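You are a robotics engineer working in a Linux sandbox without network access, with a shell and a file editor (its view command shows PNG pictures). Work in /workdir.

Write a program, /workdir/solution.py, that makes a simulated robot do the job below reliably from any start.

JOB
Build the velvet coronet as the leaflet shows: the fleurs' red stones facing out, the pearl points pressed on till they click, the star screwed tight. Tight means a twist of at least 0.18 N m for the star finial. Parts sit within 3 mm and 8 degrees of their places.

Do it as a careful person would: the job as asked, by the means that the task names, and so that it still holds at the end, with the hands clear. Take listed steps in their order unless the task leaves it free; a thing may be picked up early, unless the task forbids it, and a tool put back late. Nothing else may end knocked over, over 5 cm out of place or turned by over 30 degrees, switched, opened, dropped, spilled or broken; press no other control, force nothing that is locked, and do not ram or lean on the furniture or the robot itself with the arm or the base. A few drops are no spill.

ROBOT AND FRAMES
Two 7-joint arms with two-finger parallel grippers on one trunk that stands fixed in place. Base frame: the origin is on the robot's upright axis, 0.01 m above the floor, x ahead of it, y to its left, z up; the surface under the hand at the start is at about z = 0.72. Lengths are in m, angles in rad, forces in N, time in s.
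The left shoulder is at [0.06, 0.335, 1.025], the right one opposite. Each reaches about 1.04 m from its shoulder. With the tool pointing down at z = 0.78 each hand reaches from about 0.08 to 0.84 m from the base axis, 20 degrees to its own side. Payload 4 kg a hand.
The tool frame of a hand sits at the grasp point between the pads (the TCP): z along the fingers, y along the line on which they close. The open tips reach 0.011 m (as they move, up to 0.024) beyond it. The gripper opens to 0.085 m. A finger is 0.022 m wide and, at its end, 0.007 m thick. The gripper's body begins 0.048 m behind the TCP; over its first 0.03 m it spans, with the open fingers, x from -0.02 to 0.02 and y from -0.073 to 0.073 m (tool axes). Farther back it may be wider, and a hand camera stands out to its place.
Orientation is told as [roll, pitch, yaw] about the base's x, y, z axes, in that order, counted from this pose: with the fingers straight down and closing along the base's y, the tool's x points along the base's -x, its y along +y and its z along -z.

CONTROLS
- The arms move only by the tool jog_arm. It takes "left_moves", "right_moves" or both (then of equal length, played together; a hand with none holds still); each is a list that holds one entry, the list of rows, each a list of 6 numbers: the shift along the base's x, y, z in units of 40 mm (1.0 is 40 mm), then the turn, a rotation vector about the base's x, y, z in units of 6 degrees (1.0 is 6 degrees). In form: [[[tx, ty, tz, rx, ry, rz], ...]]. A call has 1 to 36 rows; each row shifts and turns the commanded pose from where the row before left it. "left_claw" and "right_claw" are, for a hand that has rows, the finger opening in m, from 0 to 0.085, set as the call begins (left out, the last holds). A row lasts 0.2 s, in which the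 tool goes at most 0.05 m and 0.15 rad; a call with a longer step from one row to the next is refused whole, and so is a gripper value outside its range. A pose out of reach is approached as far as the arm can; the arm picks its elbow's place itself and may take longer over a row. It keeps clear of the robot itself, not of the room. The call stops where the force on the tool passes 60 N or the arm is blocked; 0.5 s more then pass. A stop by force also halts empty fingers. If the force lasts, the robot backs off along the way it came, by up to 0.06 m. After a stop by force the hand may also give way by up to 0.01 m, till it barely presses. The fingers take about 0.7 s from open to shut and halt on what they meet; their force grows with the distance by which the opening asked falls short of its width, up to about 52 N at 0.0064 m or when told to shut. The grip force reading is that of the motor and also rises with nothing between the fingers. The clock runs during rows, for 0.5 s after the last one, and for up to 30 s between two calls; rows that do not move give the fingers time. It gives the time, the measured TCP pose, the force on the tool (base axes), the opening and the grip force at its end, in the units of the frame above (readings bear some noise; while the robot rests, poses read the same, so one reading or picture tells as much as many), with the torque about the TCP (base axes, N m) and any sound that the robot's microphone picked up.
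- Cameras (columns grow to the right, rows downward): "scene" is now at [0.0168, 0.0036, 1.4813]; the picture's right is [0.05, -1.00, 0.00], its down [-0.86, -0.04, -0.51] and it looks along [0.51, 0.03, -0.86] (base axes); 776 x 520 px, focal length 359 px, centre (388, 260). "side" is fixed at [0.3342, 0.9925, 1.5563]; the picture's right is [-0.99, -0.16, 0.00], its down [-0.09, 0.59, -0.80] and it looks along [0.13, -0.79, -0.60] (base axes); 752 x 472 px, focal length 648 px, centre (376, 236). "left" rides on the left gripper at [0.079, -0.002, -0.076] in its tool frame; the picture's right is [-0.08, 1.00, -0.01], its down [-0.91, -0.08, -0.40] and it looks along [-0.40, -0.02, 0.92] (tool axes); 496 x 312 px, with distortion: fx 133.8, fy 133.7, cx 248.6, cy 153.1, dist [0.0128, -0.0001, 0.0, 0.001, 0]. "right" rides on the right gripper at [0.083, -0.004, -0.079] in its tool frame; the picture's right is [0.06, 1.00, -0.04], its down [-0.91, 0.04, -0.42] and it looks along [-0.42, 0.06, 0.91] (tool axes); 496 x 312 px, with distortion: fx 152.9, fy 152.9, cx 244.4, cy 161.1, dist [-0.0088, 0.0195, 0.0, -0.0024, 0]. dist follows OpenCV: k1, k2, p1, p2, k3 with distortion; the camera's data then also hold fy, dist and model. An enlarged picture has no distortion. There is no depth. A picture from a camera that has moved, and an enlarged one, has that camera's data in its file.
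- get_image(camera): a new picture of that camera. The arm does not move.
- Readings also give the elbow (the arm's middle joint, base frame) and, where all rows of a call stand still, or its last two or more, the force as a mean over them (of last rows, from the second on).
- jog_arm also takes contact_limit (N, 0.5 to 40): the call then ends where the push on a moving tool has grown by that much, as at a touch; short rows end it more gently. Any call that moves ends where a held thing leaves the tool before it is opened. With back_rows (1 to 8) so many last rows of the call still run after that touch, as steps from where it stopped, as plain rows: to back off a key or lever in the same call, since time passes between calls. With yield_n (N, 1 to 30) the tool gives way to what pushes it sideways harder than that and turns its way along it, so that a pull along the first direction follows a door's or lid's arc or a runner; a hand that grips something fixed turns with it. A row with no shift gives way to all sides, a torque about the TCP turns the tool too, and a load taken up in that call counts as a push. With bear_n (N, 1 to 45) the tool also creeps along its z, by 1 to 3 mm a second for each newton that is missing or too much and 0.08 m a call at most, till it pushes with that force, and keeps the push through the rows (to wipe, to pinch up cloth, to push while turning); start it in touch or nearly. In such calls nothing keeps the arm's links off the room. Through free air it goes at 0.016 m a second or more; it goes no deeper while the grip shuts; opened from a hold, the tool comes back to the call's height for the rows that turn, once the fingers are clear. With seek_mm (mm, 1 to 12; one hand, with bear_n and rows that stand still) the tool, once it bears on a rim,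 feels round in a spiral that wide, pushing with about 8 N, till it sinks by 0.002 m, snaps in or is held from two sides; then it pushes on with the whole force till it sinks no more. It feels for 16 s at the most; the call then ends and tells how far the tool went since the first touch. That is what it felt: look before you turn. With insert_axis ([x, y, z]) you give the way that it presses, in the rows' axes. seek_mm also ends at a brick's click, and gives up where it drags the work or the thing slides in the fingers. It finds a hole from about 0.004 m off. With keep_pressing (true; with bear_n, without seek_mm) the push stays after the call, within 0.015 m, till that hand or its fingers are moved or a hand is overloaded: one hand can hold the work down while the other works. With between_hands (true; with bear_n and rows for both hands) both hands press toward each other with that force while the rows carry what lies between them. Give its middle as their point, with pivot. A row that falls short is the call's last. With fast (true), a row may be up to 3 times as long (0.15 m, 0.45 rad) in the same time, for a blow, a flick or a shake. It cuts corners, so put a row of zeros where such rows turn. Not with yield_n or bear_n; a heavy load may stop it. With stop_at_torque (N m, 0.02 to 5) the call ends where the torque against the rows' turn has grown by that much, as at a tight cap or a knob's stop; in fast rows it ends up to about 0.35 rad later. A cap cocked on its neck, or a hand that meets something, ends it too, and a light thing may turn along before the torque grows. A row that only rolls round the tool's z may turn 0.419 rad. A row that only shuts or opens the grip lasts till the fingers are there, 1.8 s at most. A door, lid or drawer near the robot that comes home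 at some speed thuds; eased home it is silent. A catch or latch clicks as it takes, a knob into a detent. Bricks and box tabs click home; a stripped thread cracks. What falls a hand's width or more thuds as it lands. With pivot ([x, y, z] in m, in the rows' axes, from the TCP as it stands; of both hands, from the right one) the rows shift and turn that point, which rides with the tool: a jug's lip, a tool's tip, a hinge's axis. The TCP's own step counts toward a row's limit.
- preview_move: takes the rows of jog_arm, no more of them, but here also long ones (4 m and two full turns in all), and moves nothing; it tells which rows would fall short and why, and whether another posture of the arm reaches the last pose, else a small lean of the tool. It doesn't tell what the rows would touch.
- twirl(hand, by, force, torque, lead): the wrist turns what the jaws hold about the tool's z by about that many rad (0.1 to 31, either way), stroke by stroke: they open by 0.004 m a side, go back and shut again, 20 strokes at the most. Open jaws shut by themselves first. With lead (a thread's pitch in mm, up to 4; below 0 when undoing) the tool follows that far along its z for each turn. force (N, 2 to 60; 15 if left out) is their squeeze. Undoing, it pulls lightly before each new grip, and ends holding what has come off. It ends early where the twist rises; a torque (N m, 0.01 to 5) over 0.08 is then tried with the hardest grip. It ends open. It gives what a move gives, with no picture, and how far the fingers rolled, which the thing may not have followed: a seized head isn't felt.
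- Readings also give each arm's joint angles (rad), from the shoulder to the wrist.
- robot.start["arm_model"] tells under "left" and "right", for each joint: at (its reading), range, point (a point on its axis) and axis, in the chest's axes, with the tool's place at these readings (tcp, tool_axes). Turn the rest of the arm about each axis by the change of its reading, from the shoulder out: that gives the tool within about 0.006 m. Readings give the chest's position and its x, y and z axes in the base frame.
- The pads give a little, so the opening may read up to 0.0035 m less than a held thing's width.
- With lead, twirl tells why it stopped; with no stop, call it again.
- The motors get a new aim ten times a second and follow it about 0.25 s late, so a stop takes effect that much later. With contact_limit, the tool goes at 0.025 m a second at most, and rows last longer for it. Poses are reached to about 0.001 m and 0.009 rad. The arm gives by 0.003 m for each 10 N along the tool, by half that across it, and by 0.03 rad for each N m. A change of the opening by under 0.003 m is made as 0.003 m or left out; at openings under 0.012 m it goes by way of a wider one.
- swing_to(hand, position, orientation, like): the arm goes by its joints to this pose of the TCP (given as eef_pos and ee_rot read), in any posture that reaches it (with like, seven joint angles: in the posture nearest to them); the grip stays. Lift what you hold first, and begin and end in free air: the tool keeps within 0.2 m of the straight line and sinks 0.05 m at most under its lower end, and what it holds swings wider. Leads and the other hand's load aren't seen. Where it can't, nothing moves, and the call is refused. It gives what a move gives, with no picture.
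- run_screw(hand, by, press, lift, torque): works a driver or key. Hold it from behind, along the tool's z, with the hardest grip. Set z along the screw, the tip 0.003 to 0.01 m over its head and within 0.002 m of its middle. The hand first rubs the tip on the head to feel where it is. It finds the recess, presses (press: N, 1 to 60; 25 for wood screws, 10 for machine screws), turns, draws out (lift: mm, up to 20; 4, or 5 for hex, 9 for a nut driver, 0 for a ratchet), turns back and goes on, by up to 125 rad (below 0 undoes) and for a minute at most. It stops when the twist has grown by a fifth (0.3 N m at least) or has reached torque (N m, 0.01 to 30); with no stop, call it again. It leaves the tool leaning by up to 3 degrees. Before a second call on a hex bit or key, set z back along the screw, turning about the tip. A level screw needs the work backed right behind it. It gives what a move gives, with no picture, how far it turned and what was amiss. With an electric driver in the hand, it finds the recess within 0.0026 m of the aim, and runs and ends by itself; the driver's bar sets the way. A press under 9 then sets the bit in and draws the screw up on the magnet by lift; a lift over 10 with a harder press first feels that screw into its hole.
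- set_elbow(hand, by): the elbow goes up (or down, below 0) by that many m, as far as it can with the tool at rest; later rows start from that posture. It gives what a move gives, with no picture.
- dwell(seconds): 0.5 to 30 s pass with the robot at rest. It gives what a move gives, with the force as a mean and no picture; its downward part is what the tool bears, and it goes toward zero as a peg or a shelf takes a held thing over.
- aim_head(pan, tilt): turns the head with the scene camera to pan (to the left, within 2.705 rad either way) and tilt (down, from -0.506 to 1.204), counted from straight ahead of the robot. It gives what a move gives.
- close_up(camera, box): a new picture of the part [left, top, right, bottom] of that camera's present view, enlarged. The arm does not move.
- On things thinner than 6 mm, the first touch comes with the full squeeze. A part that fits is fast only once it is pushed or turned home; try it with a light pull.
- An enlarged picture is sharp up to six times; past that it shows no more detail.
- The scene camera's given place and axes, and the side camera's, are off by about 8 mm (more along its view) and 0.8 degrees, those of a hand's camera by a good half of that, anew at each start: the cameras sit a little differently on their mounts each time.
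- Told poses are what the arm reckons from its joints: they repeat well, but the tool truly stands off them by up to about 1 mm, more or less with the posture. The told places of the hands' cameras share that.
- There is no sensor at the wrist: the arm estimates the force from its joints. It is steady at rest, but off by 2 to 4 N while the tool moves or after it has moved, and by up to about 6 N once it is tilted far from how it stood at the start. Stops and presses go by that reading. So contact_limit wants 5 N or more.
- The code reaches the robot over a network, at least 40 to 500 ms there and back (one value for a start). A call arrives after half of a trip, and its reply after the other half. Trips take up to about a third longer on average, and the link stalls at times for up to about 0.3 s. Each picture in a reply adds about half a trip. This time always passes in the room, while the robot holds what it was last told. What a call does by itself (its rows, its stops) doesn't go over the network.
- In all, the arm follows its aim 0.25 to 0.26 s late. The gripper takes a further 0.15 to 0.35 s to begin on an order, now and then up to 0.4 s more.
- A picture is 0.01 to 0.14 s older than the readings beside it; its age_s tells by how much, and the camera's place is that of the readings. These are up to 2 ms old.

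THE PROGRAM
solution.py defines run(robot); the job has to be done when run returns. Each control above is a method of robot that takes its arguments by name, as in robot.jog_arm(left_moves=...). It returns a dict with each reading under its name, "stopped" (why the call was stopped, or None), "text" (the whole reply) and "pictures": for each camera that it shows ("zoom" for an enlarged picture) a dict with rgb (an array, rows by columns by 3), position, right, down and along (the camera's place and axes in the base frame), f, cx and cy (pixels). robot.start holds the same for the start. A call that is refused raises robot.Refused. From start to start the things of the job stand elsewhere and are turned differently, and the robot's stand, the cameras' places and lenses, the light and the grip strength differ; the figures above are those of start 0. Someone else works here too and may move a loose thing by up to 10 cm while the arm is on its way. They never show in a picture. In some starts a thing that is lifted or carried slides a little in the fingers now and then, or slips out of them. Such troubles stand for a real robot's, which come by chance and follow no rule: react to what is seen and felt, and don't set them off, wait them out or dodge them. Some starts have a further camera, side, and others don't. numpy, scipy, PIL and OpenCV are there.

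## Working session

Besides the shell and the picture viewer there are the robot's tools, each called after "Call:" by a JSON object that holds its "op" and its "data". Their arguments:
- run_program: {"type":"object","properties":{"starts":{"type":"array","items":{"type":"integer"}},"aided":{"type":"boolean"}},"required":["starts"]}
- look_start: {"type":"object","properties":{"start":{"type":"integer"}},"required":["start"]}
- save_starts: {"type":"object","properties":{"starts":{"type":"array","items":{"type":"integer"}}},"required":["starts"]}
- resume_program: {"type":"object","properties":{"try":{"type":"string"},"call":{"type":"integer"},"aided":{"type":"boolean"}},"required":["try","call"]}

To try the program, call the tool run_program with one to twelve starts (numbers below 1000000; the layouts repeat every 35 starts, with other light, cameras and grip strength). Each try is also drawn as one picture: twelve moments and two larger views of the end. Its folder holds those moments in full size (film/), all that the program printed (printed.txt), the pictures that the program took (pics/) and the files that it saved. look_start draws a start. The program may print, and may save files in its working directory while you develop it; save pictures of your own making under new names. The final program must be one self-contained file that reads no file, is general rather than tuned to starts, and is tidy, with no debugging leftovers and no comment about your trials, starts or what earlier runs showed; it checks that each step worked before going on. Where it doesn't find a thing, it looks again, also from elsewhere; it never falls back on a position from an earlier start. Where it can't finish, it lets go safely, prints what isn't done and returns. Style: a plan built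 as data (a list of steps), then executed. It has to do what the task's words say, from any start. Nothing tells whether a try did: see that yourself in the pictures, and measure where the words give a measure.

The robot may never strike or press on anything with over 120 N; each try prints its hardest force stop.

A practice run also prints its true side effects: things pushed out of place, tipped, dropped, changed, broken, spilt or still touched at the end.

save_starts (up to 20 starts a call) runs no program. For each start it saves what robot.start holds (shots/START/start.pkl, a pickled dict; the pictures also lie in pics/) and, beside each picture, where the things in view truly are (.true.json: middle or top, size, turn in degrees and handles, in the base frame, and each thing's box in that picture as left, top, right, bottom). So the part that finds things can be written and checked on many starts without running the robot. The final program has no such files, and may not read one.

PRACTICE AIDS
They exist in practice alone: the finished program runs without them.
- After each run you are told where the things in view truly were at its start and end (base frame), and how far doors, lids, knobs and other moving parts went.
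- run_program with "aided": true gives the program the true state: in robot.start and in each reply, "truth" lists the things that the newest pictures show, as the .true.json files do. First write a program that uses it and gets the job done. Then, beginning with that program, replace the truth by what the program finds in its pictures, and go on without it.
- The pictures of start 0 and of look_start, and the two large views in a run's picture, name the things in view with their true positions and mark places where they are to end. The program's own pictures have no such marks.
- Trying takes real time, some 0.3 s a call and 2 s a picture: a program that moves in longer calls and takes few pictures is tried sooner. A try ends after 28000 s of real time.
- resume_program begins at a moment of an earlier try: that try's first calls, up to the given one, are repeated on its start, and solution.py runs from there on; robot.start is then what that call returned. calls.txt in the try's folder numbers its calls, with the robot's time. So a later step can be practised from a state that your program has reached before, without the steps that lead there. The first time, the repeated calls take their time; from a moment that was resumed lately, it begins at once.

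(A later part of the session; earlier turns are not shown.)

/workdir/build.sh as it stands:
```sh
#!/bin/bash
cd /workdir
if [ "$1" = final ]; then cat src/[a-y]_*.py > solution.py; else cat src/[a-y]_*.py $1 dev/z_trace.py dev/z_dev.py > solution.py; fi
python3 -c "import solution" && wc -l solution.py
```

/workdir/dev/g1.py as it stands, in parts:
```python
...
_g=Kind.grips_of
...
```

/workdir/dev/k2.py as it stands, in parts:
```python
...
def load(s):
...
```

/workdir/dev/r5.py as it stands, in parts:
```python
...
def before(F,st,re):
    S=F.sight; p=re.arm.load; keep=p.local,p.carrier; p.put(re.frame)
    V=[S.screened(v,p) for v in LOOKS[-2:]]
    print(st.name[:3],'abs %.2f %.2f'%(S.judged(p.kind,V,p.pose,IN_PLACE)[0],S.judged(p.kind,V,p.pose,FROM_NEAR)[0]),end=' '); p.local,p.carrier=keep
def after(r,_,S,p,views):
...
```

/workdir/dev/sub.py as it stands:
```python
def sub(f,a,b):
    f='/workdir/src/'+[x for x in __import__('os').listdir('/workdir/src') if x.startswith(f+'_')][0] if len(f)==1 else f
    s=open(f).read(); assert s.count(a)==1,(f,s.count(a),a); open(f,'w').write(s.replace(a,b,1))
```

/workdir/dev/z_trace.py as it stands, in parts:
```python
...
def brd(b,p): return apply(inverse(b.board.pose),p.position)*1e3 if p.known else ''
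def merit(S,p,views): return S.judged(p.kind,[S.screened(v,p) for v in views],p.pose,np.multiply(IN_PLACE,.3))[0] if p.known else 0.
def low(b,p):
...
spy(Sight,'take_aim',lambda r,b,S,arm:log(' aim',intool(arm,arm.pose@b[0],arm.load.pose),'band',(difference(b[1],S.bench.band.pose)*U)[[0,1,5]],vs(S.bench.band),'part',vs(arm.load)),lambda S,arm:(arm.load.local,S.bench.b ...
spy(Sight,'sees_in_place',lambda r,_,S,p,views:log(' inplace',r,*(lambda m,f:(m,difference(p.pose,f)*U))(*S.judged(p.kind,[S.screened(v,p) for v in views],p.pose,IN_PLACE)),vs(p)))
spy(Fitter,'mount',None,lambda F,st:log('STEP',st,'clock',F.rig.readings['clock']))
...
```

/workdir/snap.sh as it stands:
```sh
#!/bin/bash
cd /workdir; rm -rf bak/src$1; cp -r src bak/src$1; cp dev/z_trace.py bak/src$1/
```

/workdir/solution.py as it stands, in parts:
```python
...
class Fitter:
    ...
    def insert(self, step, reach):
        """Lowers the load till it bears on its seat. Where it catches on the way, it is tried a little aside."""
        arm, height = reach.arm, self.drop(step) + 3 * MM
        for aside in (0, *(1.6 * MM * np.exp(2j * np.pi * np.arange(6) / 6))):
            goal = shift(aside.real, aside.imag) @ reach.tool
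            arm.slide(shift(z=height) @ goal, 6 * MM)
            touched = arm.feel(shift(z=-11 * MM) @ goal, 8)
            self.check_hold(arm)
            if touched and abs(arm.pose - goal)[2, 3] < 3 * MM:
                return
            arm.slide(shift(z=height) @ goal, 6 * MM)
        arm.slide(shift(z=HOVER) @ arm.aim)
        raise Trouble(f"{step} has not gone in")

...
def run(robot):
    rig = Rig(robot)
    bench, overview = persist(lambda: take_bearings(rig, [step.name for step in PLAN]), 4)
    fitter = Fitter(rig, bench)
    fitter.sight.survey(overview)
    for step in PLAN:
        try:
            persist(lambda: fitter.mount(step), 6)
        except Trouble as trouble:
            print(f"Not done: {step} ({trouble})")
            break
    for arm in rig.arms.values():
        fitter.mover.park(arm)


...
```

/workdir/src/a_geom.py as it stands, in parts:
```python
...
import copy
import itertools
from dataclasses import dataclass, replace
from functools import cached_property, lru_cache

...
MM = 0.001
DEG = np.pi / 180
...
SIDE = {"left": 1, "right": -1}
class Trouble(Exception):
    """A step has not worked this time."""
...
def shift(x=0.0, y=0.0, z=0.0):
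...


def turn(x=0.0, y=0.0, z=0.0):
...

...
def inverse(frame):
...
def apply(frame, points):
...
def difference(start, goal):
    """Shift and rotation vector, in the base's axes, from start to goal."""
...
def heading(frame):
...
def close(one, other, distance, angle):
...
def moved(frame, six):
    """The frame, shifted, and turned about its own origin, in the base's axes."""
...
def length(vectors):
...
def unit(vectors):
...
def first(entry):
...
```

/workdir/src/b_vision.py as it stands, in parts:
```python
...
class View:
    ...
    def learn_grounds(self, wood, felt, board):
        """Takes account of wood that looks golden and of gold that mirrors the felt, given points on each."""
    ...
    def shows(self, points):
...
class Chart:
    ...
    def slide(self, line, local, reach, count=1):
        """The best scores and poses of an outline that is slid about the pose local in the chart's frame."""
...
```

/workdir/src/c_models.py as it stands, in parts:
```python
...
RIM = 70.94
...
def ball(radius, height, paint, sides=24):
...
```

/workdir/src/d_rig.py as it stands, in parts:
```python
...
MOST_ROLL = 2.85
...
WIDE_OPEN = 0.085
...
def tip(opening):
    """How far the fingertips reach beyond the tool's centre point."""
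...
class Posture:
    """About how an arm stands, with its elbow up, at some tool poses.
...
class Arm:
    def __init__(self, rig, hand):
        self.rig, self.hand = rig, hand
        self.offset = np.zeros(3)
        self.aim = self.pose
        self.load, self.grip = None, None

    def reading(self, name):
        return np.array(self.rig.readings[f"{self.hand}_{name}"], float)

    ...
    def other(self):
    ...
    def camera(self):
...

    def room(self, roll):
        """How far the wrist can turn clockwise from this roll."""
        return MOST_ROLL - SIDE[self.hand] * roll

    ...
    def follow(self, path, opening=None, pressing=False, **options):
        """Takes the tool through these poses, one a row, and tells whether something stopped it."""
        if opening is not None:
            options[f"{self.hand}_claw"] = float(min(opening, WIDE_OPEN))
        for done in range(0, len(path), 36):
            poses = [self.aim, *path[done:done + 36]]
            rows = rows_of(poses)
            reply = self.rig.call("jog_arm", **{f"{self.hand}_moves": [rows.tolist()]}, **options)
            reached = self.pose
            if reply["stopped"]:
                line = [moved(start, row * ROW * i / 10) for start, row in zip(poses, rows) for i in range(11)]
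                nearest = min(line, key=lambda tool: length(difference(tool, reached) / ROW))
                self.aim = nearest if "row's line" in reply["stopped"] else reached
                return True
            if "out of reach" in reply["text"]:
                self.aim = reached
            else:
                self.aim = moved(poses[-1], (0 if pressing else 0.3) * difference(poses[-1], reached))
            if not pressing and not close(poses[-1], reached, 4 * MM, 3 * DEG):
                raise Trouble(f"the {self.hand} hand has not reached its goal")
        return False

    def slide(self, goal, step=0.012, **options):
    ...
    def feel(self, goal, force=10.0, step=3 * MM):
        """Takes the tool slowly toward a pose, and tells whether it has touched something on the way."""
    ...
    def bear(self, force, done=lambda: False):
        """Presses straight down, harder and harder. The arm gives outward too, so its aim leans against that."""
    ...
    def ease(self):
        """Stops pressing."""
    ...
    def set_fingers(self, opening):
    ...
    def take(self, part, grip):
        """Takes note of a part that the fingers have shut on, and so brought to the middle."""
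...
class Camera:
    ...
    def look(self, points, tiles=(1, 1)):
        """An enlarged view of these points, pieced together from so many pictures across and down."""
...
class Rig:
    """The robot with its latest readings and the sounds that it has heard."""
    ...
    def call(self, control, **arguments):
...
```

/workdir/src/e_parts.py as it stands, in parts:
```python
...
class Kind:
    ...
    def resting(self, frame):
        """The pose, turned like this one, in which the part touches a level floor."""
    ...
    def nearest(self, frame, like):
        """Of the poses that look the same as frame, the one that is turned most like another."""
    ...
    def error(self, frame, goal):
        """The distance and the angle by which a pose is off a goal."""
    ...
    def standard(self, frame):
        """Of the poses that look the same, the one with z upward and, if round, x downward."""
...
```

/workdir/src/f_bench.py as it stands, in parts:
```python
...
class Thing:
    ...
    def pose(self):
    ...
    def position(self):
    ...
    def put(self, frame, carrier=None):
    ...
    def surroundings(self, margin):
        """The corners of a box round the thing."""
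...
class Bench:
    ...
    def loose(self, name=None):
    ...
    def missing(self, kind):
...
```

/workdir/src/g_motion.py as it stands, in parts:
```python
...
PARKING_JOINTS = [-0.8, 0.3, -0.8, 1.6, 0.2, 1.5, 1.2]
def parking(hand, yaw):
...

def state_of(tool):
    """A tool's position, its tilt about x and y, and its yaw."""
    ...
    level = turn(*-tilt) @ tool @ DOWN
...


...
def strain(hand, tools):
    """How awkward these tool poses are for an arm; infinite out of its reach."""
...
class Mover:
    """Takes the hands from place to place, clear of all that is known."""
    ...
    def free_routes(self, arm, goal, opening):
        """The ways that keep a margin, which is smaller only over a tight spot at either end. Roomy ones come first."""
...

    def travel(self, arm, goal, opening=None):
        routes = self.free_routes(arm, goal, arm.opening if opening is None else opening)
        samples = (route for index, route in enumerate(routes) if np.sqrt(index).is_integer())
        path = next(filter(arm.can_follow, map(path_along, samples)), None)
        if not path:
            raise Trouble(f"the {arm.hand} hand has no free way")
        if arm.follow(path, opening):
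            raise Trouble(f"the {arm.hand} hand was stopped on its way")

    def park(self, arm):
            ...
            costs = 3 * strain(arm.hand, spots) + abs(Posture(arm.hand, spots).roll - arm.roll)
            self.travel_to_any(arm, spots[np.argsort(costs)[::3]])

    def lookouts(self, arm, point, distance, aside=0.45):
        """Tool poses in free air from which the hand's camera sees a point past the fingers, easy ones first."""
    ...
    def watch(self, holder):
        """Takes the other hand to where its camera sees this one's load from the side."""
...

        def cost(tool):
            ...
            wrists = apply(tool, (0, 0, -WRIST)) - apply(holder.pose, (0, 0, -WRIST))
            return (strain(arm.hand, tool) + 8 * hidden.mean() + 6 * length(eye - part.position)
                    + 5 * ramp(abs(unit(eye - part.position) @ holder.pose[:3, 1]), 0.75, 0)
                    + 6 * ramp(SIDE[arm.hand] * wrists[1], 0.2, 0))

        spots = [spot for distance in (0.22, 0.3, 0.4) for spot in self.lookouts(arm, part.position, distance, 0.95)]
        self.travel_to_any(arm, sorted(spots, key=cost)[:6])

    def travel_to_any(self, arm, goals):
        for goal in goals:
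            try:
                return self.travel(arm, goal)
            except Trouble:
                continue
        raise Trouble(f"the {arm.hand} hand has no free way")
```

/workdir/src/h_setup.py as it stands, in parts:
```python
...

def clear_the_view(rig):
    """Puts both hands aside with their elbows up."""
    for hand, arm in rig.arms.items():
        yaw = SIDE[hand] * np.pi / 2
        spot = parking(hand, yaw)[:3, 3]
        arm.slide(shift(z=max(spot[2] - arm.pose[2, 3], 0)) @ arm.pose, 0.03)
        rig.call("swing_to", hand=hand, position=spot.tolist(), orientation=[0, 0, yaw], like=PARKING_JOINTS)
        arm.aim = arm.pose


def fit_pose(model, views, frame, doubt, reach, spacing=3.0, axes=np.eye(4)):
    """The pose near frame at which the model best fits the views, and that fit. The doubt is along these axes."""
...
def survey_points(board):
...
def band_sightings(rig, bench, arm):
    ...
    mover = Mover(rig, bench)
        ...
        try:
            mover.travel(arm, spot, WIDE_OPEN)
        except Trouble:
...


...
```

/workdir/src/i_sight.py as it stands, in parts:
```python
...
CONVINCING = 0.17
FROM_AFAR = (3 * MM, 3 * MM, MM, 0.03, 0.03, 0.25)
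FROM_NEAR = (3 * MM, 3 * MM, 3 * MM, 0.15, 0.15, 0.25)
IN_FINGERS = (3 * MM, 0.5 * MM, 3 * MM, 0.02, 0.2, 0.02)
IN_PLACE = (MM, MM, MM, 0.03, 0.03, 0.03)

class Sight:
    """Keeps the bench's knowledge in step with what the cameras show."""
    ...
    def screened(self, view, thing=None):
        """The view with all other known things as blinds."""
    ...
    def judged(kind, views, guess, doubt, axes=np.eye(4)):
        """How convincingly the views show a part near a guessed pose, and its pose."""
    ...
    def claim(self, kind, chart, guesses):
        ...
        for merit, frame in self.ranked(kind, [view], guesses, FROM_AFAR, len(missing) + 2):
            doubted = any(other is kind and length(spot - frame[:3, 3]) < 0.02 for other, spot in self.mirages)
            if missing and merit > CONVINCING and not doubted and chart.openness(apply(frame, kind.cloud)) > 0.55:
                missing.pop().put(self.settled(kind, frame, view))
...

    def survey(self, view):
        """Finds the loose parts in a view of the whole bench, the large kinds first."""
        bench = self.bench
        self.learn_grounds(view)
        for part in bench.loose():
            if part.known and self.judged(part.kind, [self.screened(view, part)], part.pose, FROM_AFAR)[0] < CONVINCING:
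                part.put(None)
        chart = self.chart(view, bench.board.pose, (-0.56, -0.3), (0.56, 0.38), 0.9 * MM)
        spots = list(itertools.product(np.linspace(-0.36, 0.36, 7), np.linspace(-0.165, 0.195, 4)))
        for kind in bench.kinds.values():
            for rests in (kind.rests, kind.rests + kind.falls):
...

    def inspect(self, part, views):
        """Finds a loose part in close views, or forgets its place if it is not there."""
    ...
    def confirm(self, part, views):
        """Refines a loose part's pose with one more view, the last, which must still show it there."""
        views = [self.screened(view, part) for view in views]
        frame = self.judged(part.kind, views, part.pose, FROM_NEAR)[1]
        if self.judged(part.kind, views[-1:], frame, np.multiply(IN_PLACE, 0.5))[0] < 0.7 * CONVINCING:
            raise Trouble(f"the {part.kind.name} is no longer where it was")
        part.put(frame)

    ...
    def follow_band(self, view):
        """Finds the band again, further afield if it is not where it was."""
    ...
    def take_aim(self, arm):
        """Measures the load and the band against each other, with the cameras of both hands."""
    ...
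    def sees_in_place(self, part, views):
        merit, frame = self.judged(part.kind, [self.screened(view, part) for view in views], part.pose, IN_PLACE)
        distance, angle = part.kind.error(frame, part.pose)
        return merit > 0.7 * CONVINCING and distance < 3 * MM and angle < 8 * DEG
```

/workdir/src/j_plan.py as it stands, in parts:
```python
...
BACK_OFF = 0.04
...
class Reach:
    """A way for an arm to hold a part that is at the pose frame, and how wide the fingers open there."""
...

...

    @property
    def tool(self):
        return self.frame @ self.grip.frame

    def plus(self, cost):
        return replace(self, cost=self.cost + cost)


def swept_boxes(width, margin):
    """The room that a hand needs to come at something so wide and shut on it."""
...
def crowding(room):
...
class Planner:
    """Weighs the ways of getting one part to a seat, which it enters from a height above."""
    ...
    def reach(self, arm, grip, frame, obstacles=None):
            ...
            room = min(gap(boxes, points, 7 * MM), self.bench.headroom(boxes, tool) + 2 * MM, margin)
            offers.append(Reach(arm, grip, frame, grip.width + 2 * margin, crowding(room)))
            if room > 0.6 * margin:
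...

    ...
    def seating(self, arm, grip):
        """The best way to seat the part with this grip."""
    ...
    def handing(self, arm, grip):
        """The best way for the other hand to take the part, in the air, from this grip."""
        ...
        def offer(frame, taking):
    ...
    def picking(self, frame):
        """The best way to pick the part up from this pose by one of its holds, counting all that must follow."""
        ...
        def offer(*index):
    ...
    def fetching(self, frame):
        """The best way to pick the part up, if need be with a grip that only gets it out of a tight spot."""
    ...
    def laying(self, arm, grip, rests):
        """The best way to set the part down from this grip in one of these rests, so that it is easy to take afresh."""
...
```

```bash
cd /workdir/dev && cat > e22.py <<'EOF'
from sub import sub
sub('a','import itertools\n','import itertools\nfrom contextlib import suppress\n')
# ---- rig
sub('d','''        self.load, self.grip = None, None

    def reading''','''        self.load, self.grip = None, None
        self.setbacks = []

    def reading''')
sub('d','''    def room(self, roll):''','''    @property
    def has_lost_load(self):
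        return bool(self.load) and self.opening < 0.6 * self.grip.width

    def wariness(self, tool):
        """A cost for tool poses like those at which something has gone wrong in this step."""
        return 3 * sum(close(shift(z=(tool - bad)[2, 3]) @ bad, tool, 0.045, 10 * DEG) for bad in self.setbacks)

    def room(self, roll):''')
sub('d','''                self.aim = nearest if "row's line" in reply["stopped"] else reached
                return True
            if "out of reach" in reply["text"]:
                self.aim = reached
            else:
                self.aim = moved(poses[-1], (0 if pressing else 0.3) * difference(poses[-1], reached))
''','''                self.aim = nearest if "row's line" in reply["stopped"] else reached
            elif "out of reach" in reply["text"]:
                self.aim = reached
            else:
                self.aim = moved(poses[-1], (0 if pressing else 0.3) * difference(poses[-1], reached))
            if self.has_lost_load or self.other.has_lost_load:
                raise Trouble("the part has slipped out of the fingers")
            if reply["stopped"]:
                return True
''')
# ---- motion
sub('g','''    def travel(self, arm, goal, opening=None):
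        routes = self.free_routes(arm, goal, arm.opening if opening is None else opening)
        samples = (route for index, route in enumerate(routes) if np.sqrt(index).is_integer())
        path = next(filter(arm.can_follow, map(path_along, samples)), None)
        if not path:
            raise Trouble(f"the {arm.hand} hand has no free way")
        if arm.follow(path, opening):
            raise Trouble(f"the {arm.hand} hand was stopped on its way")
''','''    def travel(self, arm, *goals, opening=None):
        """Takes the tool to the first of these poses to which there is a free way."""
        for goal in goals:
            routes = self.free_routes(arm, goal, arm.opening if opening is None else opening)
            samples = (route for index, route in enumerate(routes) if np.sqrt(index).is_integer())
            path = next(filter(arm.can_follow, map(path_along, samples)), None)
            if path and not arm.follow(path, opening):
                return
            arm.setbacks.append(goal)
        raise Trouble(f"the {arm.hand} hand has no free way")
''')
sub('g','''            self.travel_to_any(arm, spots[np.argsort(costs)[::3]])
''','''            try:
                self.travel(arm, *spots[np.argsort(costs)[::3]])
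            except Trouble:
                swing_aside(arm)
''')
sub('g','''        self.travel_to_any(arm, sorted(spots, key=cost)[:6])

    def travel_to_any(self, arm, goals):
        for goal in goals:
            try:
                return self.travel(arm, goal)
            except Trouble:
                continue
        raise Trouble(f"the {arm.hand} hand has no free way")''','''        self.travel(arm, *sorted(spots, key=cost)[:6], arm.aim)''')
sub('g','''            return (strain(arm.hand, tool) + 8 * hidden.mean() + 6 * length(eye - part.position)
''','''            return (strain(arm.hand, tool) + arm.wariness(tool) + 8 * hidden.mean() + 6 * length(eye - part.position)
''')
sub('g','''def state_of(tool):''','''def swing_aside(arm):
    """Lifts an empty hand and takes it aside by the joints, into a good posture."""
    yaw = SIDE[arm.hand] * np.pi / 2
    spot = parking(arm.hand, yaw)[:3, 3]
    arm.slide(shift(z=max(spot[2] - arm.pose[2, 3], 0)) @ arm.pose, 0.03)
    arm.rig.call("swing_to", hand=arm.hand, position=spot.tolist(), orientation=[0, 0, yaw], like=PARKING_JOINTS)
    arm.aim = arm.pose


def state_of(tool):''')
sub('h','''def clear_the_view(rig):
    """Puts both hands aside with their elbows up."""
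    for hand, arm in rig.arms.items():
        yaw = SIDE[hand] * np.pi / 2
        spot = parking(hand, yaw)[:3, 3]
        arm.slide(shift(z=max(spot[2] - arm.pose[2, 3], 0)) @ arm.pose, 0.03)
        rig.call("swing_to", hand=hand, position=spot.tolist(), orientation=[0, 0, yaw], like=PARKING_JOINTS)
        arm.aim = arm.pose


''','')
sub('h','''    clear_the_view(rig)
''','''    for arm in rig.arms.values():
        swing_aside(arm)
''')
sub('h','mover.travel(arm, spot, WIDE_OPEN)','mover.travel(arm, spot, opening=WIDE_OPEN)')
# ---- plan
sub('j','''            offers.append(Reach(arm, grip, frame, grip.width + 2 * margin, crowding(room)))''','''            offers.append(Reach(arm, grip, frame, grip.width + 2 * margin, crowding(room) + arm.wariness(tool)))''')
# ---- sight
sub('i','''            doubted = any(other is kind and length(spot - frame[:3, 3]) < 0.02 for other, spot in self.mirages)
            if missing and merit > CONVINCING and not doubted and''','''            doubts = sum(other is kind and length(spot - frame[:3, 3]) < 0.02 for other, spot in self.mirages)
            if missing and merit > CONVINCING and doubts < 2 and''')
sub('i','''        """Finds the loose parts in a view of the whole bench, the large kinds first."""
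        bench = self.bench
        self.learn_grounds(view)
        for part in bench.loose():
            if part.known and self.judged(part.kind, [self.screened(view, part)], part.pose, FROM_AFAR)[0] < CONVINCING:
                part.put(None)
        chart = self.chart(view, bench.board.pose, (-0.56, -0.3), (0.56, 0.38), 0.9 * MM)
        spots = list(itertools.product(np.linspace(-0.36, 0.36, 7), np.linspace(-0.165, 0.195, 4)))
''','''        """Finds the loose parts that a view of the bench shows, the large kinds first."""
        bench = self.bench
        for part in bench.loose():
            if part.known and self.is_gone(part, view):
                part.put(None)
        chart = self.chart(view, bench.board.pose, (-0.56, -0.3), (0.56, 0.38), 0.9 * MM)
        spots = np.array(list(itertools.product(np.linspace(-0.36, 0.36, 7), np.linspace(-0.165, 0.195, 4), (0,))))
        spots = spots[view.shows(apply(bench.board.pose, spots))]
''')
sub('i','''    def survey(self, view):''','''    def is_gone(self, part, view):
        """Whether a part's place is in plain view, and the part is not there."""
        view = self.screened(view, part)
        return (view.shows(apply(part.pose, part.kind.cloud)).mean() > 0.6
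                and self.judged(part.kind, [view], part.pose, FROM_AFAR)[0] < CONVINCING)

    def survey(self, view):''')
sub('i','''part.pose, IN_PLACE)
        distance, angle = part.kind.error(frame, part.pose)
        return merit > 0.7 * CONVINCING and distance < 3 * MM and angle < 8 * DEG''','''part.pose, FROM_NEAR)
        distance, angle = part.kind.error(frame, part.pose)
        return merit > 1.2 * CONVINCING and distance < 5 * MM and angle < 10 * DEG''')
sub('i','''IN_PLACE = (MM, MM, MM, 0.03, 0.03, 0.03)''','''IN_PLACE = (0.5 * MM, 0.5 * MM, 0.5 * MM, 0.015, 0.015, 0.015)''')
sub('i','''np.multiply(IN_PLACE, 0.5)''','IN_PLACE')
EOF
python3 e22.py
cat > /workdir/src/k_work.py <<'EOF'


# ---------------------------------------------------------------- handling the parts

HOVER = 0.015
THREAD, PITCH = 4.1, 0.8
TIGHT = 0.5


@dataclass(frozen=True)
class Step:
    """A part, its seat on the band (angle in degrees, the rest in mm), and what makes it fast there.

    level is the height of the seated part's foot, entry that at which it meets the band.
    """
    name: str
    angle: float
    radius: float
    level: float
    entry: float
    yaw: float = 0
    fasten: str = "leave"

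    def __str__(self):
        return f"the {self.name}" + (f" at {self.angle} degrees" if self.radius else "")


class Fitter:
    """Carries out the steps."""

    def __init__(self, rig, bench, overview):
        self.rig, self.bench = rig, bench
        self.sight, self.mover = Sight(rig, bench), Mover(rig, bench)
        self.seated, self.doubted_grip = {}, None
        self.sight.survey(self.sight.learn_grounds(overview))

    def seat(self, step):
        mm, half = self.bench.mm, self.bench.kinds[step.name].half
        return (self.bench.band.pose @ turn(z=step.angle * DEG) @ shift(step.radius * mm, 0, step.level * mm + half)
                @ turn(z=step.yaw * DEG))

    def drop(self, step):
        return (step.entry - step.level) * self.bench.mm

    def planner(self, step, part):
        return Planner(self.rig, self.bench, part, self.seat(step), self.drop(step) + HOVER)

    def holder(self):
        return next((arm for arm in self.rig.arms.values() if arm.load), None)

    def arm_near(self, point):
        return self.rig.arms["left" if point[1] > 0 else "right"]

    # looking

    def look_round(self):
        for arm in self.rig.arms.values():
            self.mover.park(arm)
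        view = self.rig.cameras["scene"].look(survey_points(self.bench.board.pose), (3, 2))
        self.sight.follow_band(view)
        self.sight.survey(self.sight.learn_grounds(view))

    def close_views(self, arm, point, radius, tiles=(1, 1)):
        """Two views of what is round a point, from different sides."""
        self.mover.park(arm.other)
        spots = np.array([spot for more in (0.12, 0.16, 0.22) for spot in self.mover.lookouts(arm, point, radius + more)])
        if not len(spots):
            raise Trouble(f"the {arm.hand} hand cannot get a view there")
        rays, rolls = (spots @ arm.camera.mount)[:, :3, 3] - point, Posture(arm.hand, spots).roll
        costs = strain(arm.hand, spots) + 25 * length(rays) + [arm.wariness(spot) for spot in spots]
        one = np.argmin(costs + 0.2 * abs(rolls - arm.roll))
        two = np.argmin(costs + 0.2 * abs(rolls - rolls[one]) - 5 * np.minimum(length(unit(rays) - unit(rays[one])), 0.8))
        views = []
        for index in (one, two):
            self.mover.travel(arm, spots[index])
            views.append(self.sight.learn_grounds(arm.camera.look(point + ball(radius, 0, "space", 8).points, tiles)))
        return views

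    def search(self, name):
        """Looks for such parts with the head's camera and, while none is found, along the table with the hands'."""
        self.look_round()
        for point in apply(self.bench.board.pose, list(itertools.product((0.1, 0.3, -0.1, -0.3), (0.13, -0.1), (0,)))):
            if not any(part.known for part in self.bench.loose(name)):
                with suppress(Trouble):
                    for view in self.close_views(self.arm_near(point), point, 0.13, (2, 2)):
                        self.sight.survey(view)

    def choose(self, step):
        """The loose part that is easiest to take for a step, and an arm that can look at it."""
        if self.bench.missing(self.bench.kinds[step.name]):
            self.search(step.name)
        offers = [(self.planner(step, part).fetching(part.kind.standard(part.pose)), part)
                  for part in self.bench.loose(step.name) if part.known]
        if not offers:
            raise Trouble(f"no {step.name} is to be seen")
        reach, part = min(offers, key=lambda offer: offer[0].cost)
        return part, reach.arm or self.arm_near(part.position)

    def examine(self, part, arm):
        """Looks closely at a part and at those round it."""
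        views = self.close_views(arm, part.position, part.kind.radius + 0.035)
        neighbours = [other for other in self.bench.loose() if other.known and other is not part
                      and length(other.position - part.position) < 0.05]
        for thing in (part, *neighbours):
            self.sight.inspect(thing, views)
        if not part.known:
            raise Trouble(f"the {part.kind.name} is not where it seemed to be")
        return views

    def verify(self, step):
        """Checks that a part is in its seat: from where the hands are and, if that is not enough, closely."""
        part, reach = self.seated[step]
        glances = [arm.camera.look(part.surroundings(8 * MM)) for arm in self.rig.arms.values()]
        if not self.sight.sees_in_place(part, glances):
            self.look_round()
            if not self.sight.sees_in_place(part, self.close_views(reach.arm, part.position, part.kind.radius + 0.02)):
                del self.seated[step]
                part.put(None)
                raise Trouble(f"{step} is not in its place")

    # carrying

    @staticmethod
    def withdraw(arm, opening):
        arm.set_fingers(opening)
        arm.slide(arm.aim @ shift(z=-BACK_OFF))

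    def release(self, arm, opening, frame, carrier=None):
        arm.load.put(frame, carrier)
        arm.load = None
        arm.ease()
        self.withdraw(arm, opening)

    def close_in(self, reach):
        """Takes the open hand from just behind a grip to it, and shuts it."""
        arm, width = reach.arm, reach.grip.width
        arm.feel(reach.tool, step=4.5 * MM)
        if close(arm.pose, reach.tool, 2.5 * MM, 3 * DEG):
            arm.set_fingers(0)
            if max(width - 5 * MM, 0.65 * width) < arm.opening < width + 3 * MM:
                return
        arm.setbacks.append(reach.tool)
        self.withdraw(arm, reach.opening)
        raise Trouble("the fingers have not got hold of the part")

    def pick(self, step):
        part, looker = self.choose(step)
        views = self.examine(part, looker)
        part.put(part.kind.standard(part.pose))
        reach = self.planner(step, part).fetching(part.pose)
        if not reach:
            raise Trouble(f"there is no room to grip the {step.name}")
        arm = reach.arm
        self.mover.park(arm.other)
        self.mover.travel(arm, reach.tool @ shift(z=-BACK_OFF), opening=reach.opening)
        self.sight.confirm(part, [*views, self.sight.learn_grounds(arm.camera.look(part.surroundings(8 * MM)))])
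        self.close_in(replace(reach, frame=part.pose))
        arm.take(part, reach.grip)
        arm.slide(shift(z=0.03) @ arm.aim, 8 * MM)

    def hand_over(self, reach):
        taker, giver = reach.arm, reach.arm.other
        part = giver.load
        self.mover.park(taker)
        self.mover.travel(giver, reach.frame @ inverse(part.local))
        self.mover.travel(taker, reach.tool @ shift(z=-BACK_OFF), opening=reach.opening)
        self.sight.confirm(part, [arm.camera.look(part.surroundings(8 * MM)) for arm in (giver, taker)])
        self.close_in(replace(reach, frame=part.pose))
        taker.take(part, reach.grip)
        giver.load = None
        self.withdraw(giver, giver.grip.width + 0.016)

    def lay_down(self, arm, planner):
        part = arm.load
        reach = planner.laying(arm, arm.hold, part.kind.steady)
        if reach.cost > 40:
            reach = planner.laying(arm, arm.hold, [part.kind.resting(part.pose)])
        if not reach:
            raise Trouble(f"there is no room to set the {part.kind.name} down")
        self.mover.park(arm.other)
        self.mover.travel(arm, shift(z=0.02) @ reach.tool)
        arm.feel(shift(z=-1.3 * MM) @ reach.tool)
        self.release(arm, reach.opening, part.pose)

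    def bring(self, step):
        """Gets a part over its seat, in a grip that can put it there."""
        for _ in range(12):
            arm = self.holder()
            if not arm:
                self.pick(step)
                continue
            planner = self.planner(step, arm.load)
            if reach := planner.seating(arm, arm.hold):
                self.mover.park(arm.other)
                self.mover.travel(arm, shift(z=self.drop(step) + HOVER) @ reach.tool)
                self.mover.watch(arm)
                self.sight.take_aim(arm)
                aimed = replace(reach, grip=arm.hold, frame=arm.load.kind.nearest(self.seat(step), arm.load.pose))
                if close(reach.tool, aimed.tool, 4 * MM, 5 * DEG):
                    return aimed
            elif reach := planner.handing(arm, arm.hold):
                self.hand_over(reach)
            else:
                self.lay_down(arm, planner)
        raise Trouble(f"the {step.name} cannot be brought over its place")

    def insert(self, step, reach):
        """Lowers the load till it bears on its seat. Where it catches on the way, it is tried a little aside."""
        arm, height = reach.arm, self.drop(step) + 3 * MM
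        for aside in (0, *(1.6 * MM * np.exp(2j * np.pi * np.arange(6) / 6))):
            goal = shift(aside.real, aside.imag) @ reach.tool
            arm.slide(shift(z=height) @ goal, 6 * MM)
            if arm.feel(shift(z=-11 * MM) @ goal, 8) and abs(arm.pose - goal)[2, 3] < 3 * MM:
                return
            arm.slide(shift(z=height) @ goal, 6 * MM)
        arm.setbacks.append(reach.tool)
        arm.slide(shift(z=HOVER) @ arm.aim)
        raise Trouble(f"{step} has not gone in")

    # making fast

    def leave(self, part, reach):
        if reach.arm.load is part:
            self.release(reach.arm, reach.opening, reach.frame, self.bench.band)

    def has_clicked(self):
        return self.rig.has_heard("snap")

    def press(self, part, reach):
        """Presses a part down till it has clicked: in the fingers, and if that won't do, under their tips."""
        arm = reach.arm
        if arm.load:
            arm.bear(48, self.has_clicked)
            self.leave(part, reach)
        if not self.has_clicked():
            top = pose(apply(part.pose, (0, 0, part.kind.half)), reach.tool[:3, :3]) @ shift(z=-tip(0))
            self.mover.travel(arm, shift(z=0.02) @ top, opening=0)
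            arm.set_fingers(0)
            arm.feel(shift(z=-8 * MM) @ top, 6, 2 * MM)
            arm.bear(52, self.has_clicked)
            arm.ease()
            arm.slide(shift(z=0.03) @ top)
        if not self.has_clicked():
            raise Trouble("it has not clicked")

    def twist(self, arm, angle, **options):
        """Turns the tool clockwise about the post while it keeps pressing, and tells whether something stopped it."""
        post, count = pose(self.bench.band.position), int(angle / 0.14) + 1
        lean = difference(arm.pose, arm.aim)
        return arm.follow([moved(post @ turn(z=-angle * (i + 1) / count) @ inverse(post) @ arm.pose, lean)
                           for i in range(count)], pressing=True, **options)

    def leave_on_post(self, arm, height):
        band = self.bench.band
        self.release(arm, 0.02, shift(*band.position[:2], height) @ turn(z=heading(arm.load.pose)), band)

    def take_on_post(self, arm, part):
        """Grips a part from straight above, with room in the wrist to turn it on."""
        grip = min((grip for grip in part.kind.grips if grip.use == "fit"), key=lambda grip: grip.frame[2, 2])
        rooms = [arm.room(Posture(arm.hand, part.pose @ twin @ grip.frame).roll) for twin in part.kind.twins]
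        part.local = part.local @ part.kind.twins[np.argmax([room * (room < 2 * MOST_ROLL) for room in rooms])]
        self.mover.travel(arm, part.pose @ grip.frame @ shift(z=-BACK_OFF), opening=0.02)
        self.close_in(Reach(arm, grip, part.pose, 0.02))
        arm.take(part, grip)

    def tighten(self, arm):
        """Turns on in small steps, and tells whether the load has got tight in them."""
        arm.bear(32)
        torques = [0]
        while len(torques) < 10 and np.mean(torques[-2:]) < TIGHT:
            self.twist(arm, 12 * DEG)
            torques.append(arm.reading("ft_torque")[2])
        return np.mean(torques[-2:]) >= TIGHT

    def screw(self, part, reach):
        """Screws a part down stroke by stroke, bearing on it so that the band stays put, till it is tight."""
        arm, bottom = reach.arm, reach.frame[2, 3] - THREAD * self.bench.mm
        height, snug = np.clip(part.position[2], bottom, reach.frame[2, 3]), False
        for stroke in range(30):
            if not arm.load:
                self.take_on_post(arm, part)
            if snug and self.tighten(arm):
                return self.leave_on_post(arm, bottom)
            if snug:
                snug = False
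            else:
                angle = np.clip(arm.room(arm.roll) - 0.3, 0.1, np.pi if stroke else 1.5)
                arm.bear(20 if stroke else 10)
                snug = self.twist(arm, angle, stop_at_torque=0.25)
                height = max(height - PITCH * self.bench.mm * angle / (2 * np.pi), bottom)
            self.leave_on_post(arm, height)
        raise Trouble("it does not get tight")

    # whole steps

    def take_stock(self, step):
        """Deals with a part that a hand had when a try failed.

        A grip that fails twice is given up. A part that has slipped out is
        looked for in its seat if it was over it, and else all round.
        """
        arm, seat = self.holder(), self.seat(step)
        if not arm:
            return
        if not arm.has_lost_load:
            arm.grip = self.doubted_grip = replace(arm.grip, use="shift" if arm.grip is self.doubted_grip else arm.grip.use)
        elif length((arm.load.pose - seat)[:2, 3]) < 0.01:
            frame = pose(seat[:3, 3]) @ turn(z=heading(arm.load.pose))
            self.seated[step] = arm.load, Reach(arm, arm.grip, frame, arm.grip.width + 4 * MM)
            self.leave(*self.seated[step])
        else:
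            arm.load.put(None)
            arm.load = None

    def mount(self, step):
        """Puts a part in its seat and makes it fast. Called again, it goes on from where it has got to."""
        self.take_stock(step)
        if step not in self.seated:
            reach = self.bring(step)
            self.insert(step, reach)
            self.seated[step] = reach.arm.load, reach
        elif not self.holder():
            self.verify(step)
        getattr(self, step.fasten)(*self.seated[step])
        self.verify(step)

    def let_go(self, step):
        """Leaves a part that is still held in its seat or on the felt, and takes both hands clear."""
        self.take_stock(step)
        if step in self.seated:
            self.leave(*self.seated[step])
        elif arm := self.holder():
            self.lay_down(arm, self.planner(step, arm.load))
        for arm in self.rig.arms.values():
            self.mover.park(arm)

    def work_off(self, steps):
        """Carries out the steps in their order, and takes each off the list once it is done."""
        step = steps[0]
        try:
            for step in list(steps):
                self.rig.start_afresh()
                persist(10, self.mount, step)
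                steps.remove(step)
        finally:
            persist(3, self.let_go, step)


def persist(tries, action, *arguments):
    """Does something again till it works."""
    for _ in range(tries - 1):
        with suppress(Trouble):
            return action(*arguments)
    return action(*arguments)


# ---------------------------------------------------------------- the plan

PLAN = [
    *(Step("fleur", angle, RIM, level=25.3, entry=40.4, yaw=-90) for angle in (0, 90, 180, 270)),
    *(Step("pearl point", angle, RIM, level=42.3, entry=49.8, fasten="press") for angle in (45, 135, 225, 315)),
    Step("dome", 0, 0, level=19.2, entry=148.1),
    Step("silver arch", 0, 0, level=19.2, entry=78),
    Step("gold arch", 90, 0, level=19.2, entry=78),
    Step("collar", 0, 0, level=104.3, entry=148.1),
    Step("orb", 0, 0, level=113.9, entry=148.1),
    Step("star", 0, 0, level=144.4, entry=148.1, fasten="screw"),
]


def run(robot):
    rig, steps = Rig(robot), list(PLAN)
    try:
        bench, overview = persist(4, take_bearings, rig, [step.name for step in steps])
        Fitter(rig, bench, overview).work_off(steps)
    except Trouble as trouble:
        print(f"Stopped: {trouble}.")
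    print(f"Not done: {', '.join(map(str, steps))}." if steps else "The coronet is built.")
EOF
cat > e22b.py <<'EOF'
from sub import sub
sub('d','''    @property
    def has_lost_load(self):''','''    @property
    def hold(self):
        """The grip as the load now sits in the fingers."""
        return replace(self.grip, frame=inverse(self.load.local))

    @property
    def has_lost_load(self):''')
sub('d','''    def has_heard(self, sound):''','''    def start_afresh(self):
        self.sounds.clear()
        for arm in self.arms.values():
            arm.setbacks.clear()

    def has_heard(self, sound):''')
sub('i','''        """Refines a loose part's pose with''','''        """Refines a part's pose with''')
sub('i','''no longer where it was")
        part.put(frame)''','''no longer where it was")
        part.put(frame, part.carrier)''')
EOF
python3 e22b.py; cd ..; grep -n "travel(" src/*.py | cut -c1-140; grep -n "IN_PLACE" src/*.py dev/z_trace.py | cut -c1-120
```

```text
src/b_vision.py:251:    def travel(self, local):
src/b_vision.py:263:        gap = self.offset - self.travel(local)[:, None]
src/b_vision.py:294:            linear.append((edges, np.stack([edges.travel(place(values + probe)) for probe in probes], 1) / 1e-5))
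src/g_motion.py:120:    def travel(self, arm, *goals, opening=None):
src/g_motion.py:136:                self.travel(arm, *spots[np.argsort(costs)[::3]])
src/g_motion.py:166:        self.travel(arm, *sorted(spots, key=cost)[:6], arm.aim)
src/h_setup.py:102:            mover.travel(arm, spot, opening=WIDE_OPEN)
src/k_work.py:75:            self.mover.travel(arm, spots[index])
src/k_work.py:155:        self.mover.travel(arm, reach.tool @ shift(z=-BACK_OFF), opening=reach.opening)
src/k_work.py:165:        self.mover.travel(giver, reach.frame @ inverse(part.local))
src/k_work.py:166:        self.mover.travel(taker, reach.tool @ shift(z=-BACK_OFF), opening=reach.opening)
src/k_work.py:181:        self.mover.travel(arm, shift(z=0.02) @ reach.tool)
src/k_work.py:195:                self.mover.travel(arm, shift(z=self.drop(step) + HOVER) @ reach.tool)
src/k_work.py:237:            self.mover.travel(arm, shift(z=0.02) @ top, opening=0)
src/k_work.py:262:        self.mover.travel(arm, part.pose @ grip.frame @ shift(z=-BACK_OFF), opening=0.02)
src/i_sight.py:9:IN_PLACE = (0.5 * MM, 0.5 * MM, 0.5 * MM, 0.015, 0.015, 0.015)
src/i_sight.py:136:        if self.judged(part.kind, views[-1:], frame, IN_PLACE)[0] < 0.7 * CONVINCING:
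dev/z_trace.py:28:def merit(S,p,views): return S.judged(p.kind,[S.screened(v,p) for v in views],p.pose,np.multiply(IN_PL
dev/z_trace.py:42:spy(Sight,'sees_in_place',lambda r,_,S,p,views:log(' inplace',r,*(lambda m,f:(m,difference(p.pose,f)*U
```

```bash
cd /workdir/dev && cat > e22c.py <<'EOF'
from sub import sub
sub('g','''    arm.slide(shift(z=max(spot[2] - arm.pose[2, 3], 0)) @ arm.pose, 0.03)
''','''    if arm.slide(shift(z=max(spot[2] - arm.pose[2, 3], 0)) @ arm.pose, 0.03, contact_limit=15):
        raise Trouble(f"the {arm.hand} hand has no free way")
''')
sub('k','''        part.local = part.local @ part.kind.twins[np.argmax([room * (room < 2 * MOST_ROLL) for room in rooms])]
''','''        part.put(part.pose @ part.kind.twins[np.argmax([room * (room < 2 * MOST_ROLL) for room in rooms])], part.carrier)
''')
sub('k','''            if snug:
                snug = False
            else:
                angle = np.clip(arm.room(arm.roll) - 0.3, 0.1, np.pi if stroke else 1.5)
                arm.bear(20 if stroke else 10)
                snug = self.twist(arm, angle, stop_at_torque=0.25)
                height = max(height - PITCH * self.bench.mm * angle / (2 * np.pi), bottom)
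''','''            angle = np.clip(arm.room(arm.roll) - 0.3, 0.1, np.pi if stroke else 1.5)
            arm.bear(20 if stroke else 10)
            snug = self.twist(arm, angle, stop_at_torque=0.25)
            height = max(height - PITCH * self.bench.mm * angle / (2 * np.pi), bottom)
''')
sub('k','''            torques.append(arm.reading("ft_torque")[2])
''','''            torques.append(arm.reading("ft_torque")[2])
        arm.ease()
''')
sub('k','''    def look_round(self):
        for arm in self.rig.arms.values():
            self.mover.park(arm)
''','''    def look_round(self):
        self.stand_clear()
''')
sub('k','''    # looking
''','''    def stand_clear(self):
        for arm in self.rig.arms.values():
            self.mover.park(arm)

    # looking
''')
sub('k','''            self.lay_down(arm, self.planner(step, arm.load))
        for arm in self.rig.arms.values():
            self.mover.park(arm)
''','''            self.lay_down(arm, self.planner(step, arm.load))
        self.stand_clear()
''')
sub('k','''        step = steps[0]
        try:
            for step in list(steps):
                self.rig.start_afresh()
                persist(10, self.mount, step)
                steps.remove(step)
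        finally:
            persist(3, self.let_go, step)
''','''        while steps:
            self.rig.start_afresh()
            try:
                persist(10, self.mount, steps[0])
            except Trouble:
                persist(3, self.let_go, steps[0])
                raise
            steps.pop(0)
        persist(3, self.stand_clear)
''')
sub('/workdir/dev/z_trace.py','np.multiply(IN_PLACE,.3)','np.multiply(IN_PLACE,.6)')
sub('/workdir/dev/z_trace.py','p.pose,IN_PLACE)','p.pose,FROM_NEAR)')
EOF
python3 e22c.py; cd ..; grep -h -A1 snap runs/020_*/trace.txt | grep -v "snap\|^--" | awk '{print $2}' | sort | uniq -c; ./build.sh; cat dev/g1.py dev/p1.py | head -60
```

```text
     22 bear
      8 inserted
2378 solution.py
from devlib import *
_g=Kind.grips_of
def g(K,h):
    G=list(_g(K,h)); w=np.array([x.width for x in G])*1e3
    n=(5 if h.approach is FROM_SIDE else max(K.folds,2))*(2*h.pitch//15+1)*len(h.pasts)*len(h.asides)*(1 if h.approach is FROM_TOP and not any(h.point[:2]) else 2)
    print(K.name,h.use,h.twist,len(G),'/',n,np.percentile(w,[0,25,50,75,100]).round(1) if G else '','cost %.1f'%min([x.cost for x in G] or [9]))
    return G
Kind.grips_of=g
t=time.time(); catalogue(1); print(time.time()-t)
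from devlib import *
class FA:
    def __init__(s,h,rig): s.hand=h; s.rig=rig
    other=property(lambda s:s.rig.arms[OTHER[s.hand]])
class FR: pass
rig=FR(); rig.arms={h:FA(h,rig) for h in HANDS}
def tilt(T): return int(round(np.degrees(np.arccos(np.clip(-T[2,2],-1,1)))))
for s in map(int,sys.argv[1:]):
    b,v,T=overview(s); F=Fitter(rig,b); c=f'../cache/p{s}.pkl'
    if not os.path.exists(c): F.sight.survey(v); pickle.dump([p.local for p in b.parts],open(c,'wb'))
    for p,l in zip(b.parts,pickle.load(open(c,'rb'))): p.local=l
    out='%d:'%s; t0=time.time()
    for st in PLAN:
        t=time.time()
        o=[(F.planner(st,p).picking(p.kind.standard(p.pose)),p) for p in b.loose(st.name) if p.known]
        if not o: out+=' MISS'; continue
        r,p=min(o,key=lambda e:e[0].cost)
        out+=' %s:'%st.name[:2]+('%s%s%d/%.1f'%(r.arm.hand[0].upper(),r.grip.use[0],tilt(r.tool),r.cost) if r else 'NONE')
        if r and r.cost>10: l=F.planner(st,p).laying(r.arm,r.grip,p.kind.steady); out+='>%.1f'%l.cost
        if time.time()-t>8: out+='(%ds)'%(time.time()-t)
        p.put(F.seat(st),b.band)
        if os.environ.get('V'): print(out[-24:],flush=True)
    print(out,'%ds'%(time.time()-t0),flush=True)
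```

```bash
cd /workdir/dev && cat > e22d.py <<'EOF'
from sub import sub
sub('k','''            if arm.feel(shift(z=-11 * MM) @ goal, 8) and abs(arm.pose - goal)[2, 3] < 3 * MM:
''','''            touched = arm.feel(shift(z=-11 * MM) @ goal, 8)
            if touched and abs(arm.pose - goal)[2, 3] < 3 * MM or self.has_clicked():
''')
sub('/workdir/dev/g1.py','h.twist,','')
sub('/workdir/dev/g1.py','G=list(_g(K,h))','G=[x for x in _g(K,h) if x]')
sub('/workdir/dev/p1.py',"    other=property","    wariness=lambda s,t:0\n    other=property")
sub('/workdir/dev/p1.py',"F=Fitter(rig,b);","F=Fitter.__new__(Fitter); F.rig,F.bench,F.sight=rig,b,Sight(rig,b);")
sub('/workdir/dev/p1.py',"F.sight.survey(v)","F.sight.survey(F.sight.learn_grounds(v))")
sub('/workdir/dev/p1.py',".picking(",".fetching(")
EOF
python3 e22d.py; export OMP_NUM_THREADS=1; python3 g1.py; ls ../cache; (timeout 400 python3 p1.py 4 12 &  timeout 400 python3 p1.py 6 3; wait)
```

```text
dome fit 168 / 168 [16.9 16.9 16.9 16.9 17.2] cost 0.0
silver arch fit 28 / 28 [13.2 13.2 13.2 13.2 13.2] cost 0.0
silver arch pass 12 / 12 [4.6 4.6 4.7 4.8 4.8] cost 1.5
gold arch fit 28 / 28 [13.2 13.2 13.2 13.2 13.2] cost 0.0
gold arch pass 12 / 12 [4.3 4.3 4.4 4.5 4.5] cost 0.0
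orb fit 1680 / 1680 [32.1 32.1 32.1 32.2 32.2] cost 0.0
orb pass 70 / 70 [32.1 32.1 32.2 32.2 32.2] cost 0.0
fleur fit 20 / 28 [3.8 3.8 3.8 3.8 3.8] cost 0.0
fleur pass 24 / 24 [18.2 18.2 18.2 18.2 18.2] cost 0.0
pearl point fit 168 / 168 [13.5 13.5 13.5 13.5 13.5] cost 0.0
pearl point pass 200 / 200 [11.8 11.8 11.8 11.8 11.8] cost 0.0
star fit 8 / 12 [5.3 5.3 5.3 5.3 5.3] cost 0.0
star pass 40 / 40 [19.1 19.1 19.1 19.1 19.1] cost 0.0
collar fit 1680 / 1680 [30.2 30.2 30.2 30.3 30.3] cost 0.0
collar pass 50 / 50 [30.3 30.3 30.3 30.3 30.3] cost 0.0
1.348217248916626
o0.pkl
o1.pkl
o12.pkl
o15.pkl
o19.pkl
o2.pkl
o3.pkl
o4.pkl
o5.pkl
o6.pkl
o8.pkl
p0.pkl
p1.pkl
p12.pkl
p2.pkl
p6.pkl
p8.pkl
s020_start4_466.pkl
s020_start6_587.pkl
s020_start6_595.pkl
6: fl:Rf14/3.8 fl:Lf30/2.1 fl:Rf31/2.4 fl:Rf15/2.3 pe:Rp2/5.8(8s) pe:Rp2/4.7 pe:Rp4/5.0 pe:Rp16/8.7 do:Lf15/1.5 si:Lf1/0.7 go:Lf1/0.4 co:Rf14/3.1 or:Rf14/1.2 st:Rs32/11.6>13.2 21s
4: fl:Rf1/1.4 fl:Lf1/1.4 fl:Rf0/1.8 fl:Rf15/2.3 pe:Rf0/0.3 pe:Rf1/0.6 pe:Rp2/4.7 pe:Rp10/7.0 do:Lf0/0.6 si:Lf0/0.0 go:Lf1/0.0 co:Rf2/1.9 or:Rf2/0.1 st:Rs20/11.3>7.0 13s
12: fl:Rf29/2.5 fl:Rf29/2.5 fl:Lf15/5.0 fl:Rf31/3.7 pe:Lp2/4.4(10s) pe:Rp2/5.7(12s) pe:Lp2/5.1 pe:Lp2/4.3 do:Lf1/1.3 si:Lf30/2.4 go:Rf45/3.7 co:Lf7/3.0 or:Rf15/1.7 st:Rs20/11.4>7.1 35s
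3: fl:Rf29/2.4 fl:Rf30/2.5 fl:Lf30/2.5 fl:Lf31/2.6 pe:Rp2/4.7(9s) pe:Rp1/4.8 pe:Lp3/5.7 pe:Lp14/8.9 do:Rf0/0.5 si:Lf0/0.0 go:Lf0/0.0 co:Lf8/2.5 or:Lf14/1.4 st:Rp7/6.1 25s
```

```bash
cd /workdir && ./snap.sh 022 && ./build.sh && df -h /workdir | tail -1 && du -sh runs
```

```text
2379 solution.py
/dev/vda        252G  3.6G   78G   5% /
2.0G	runs
```

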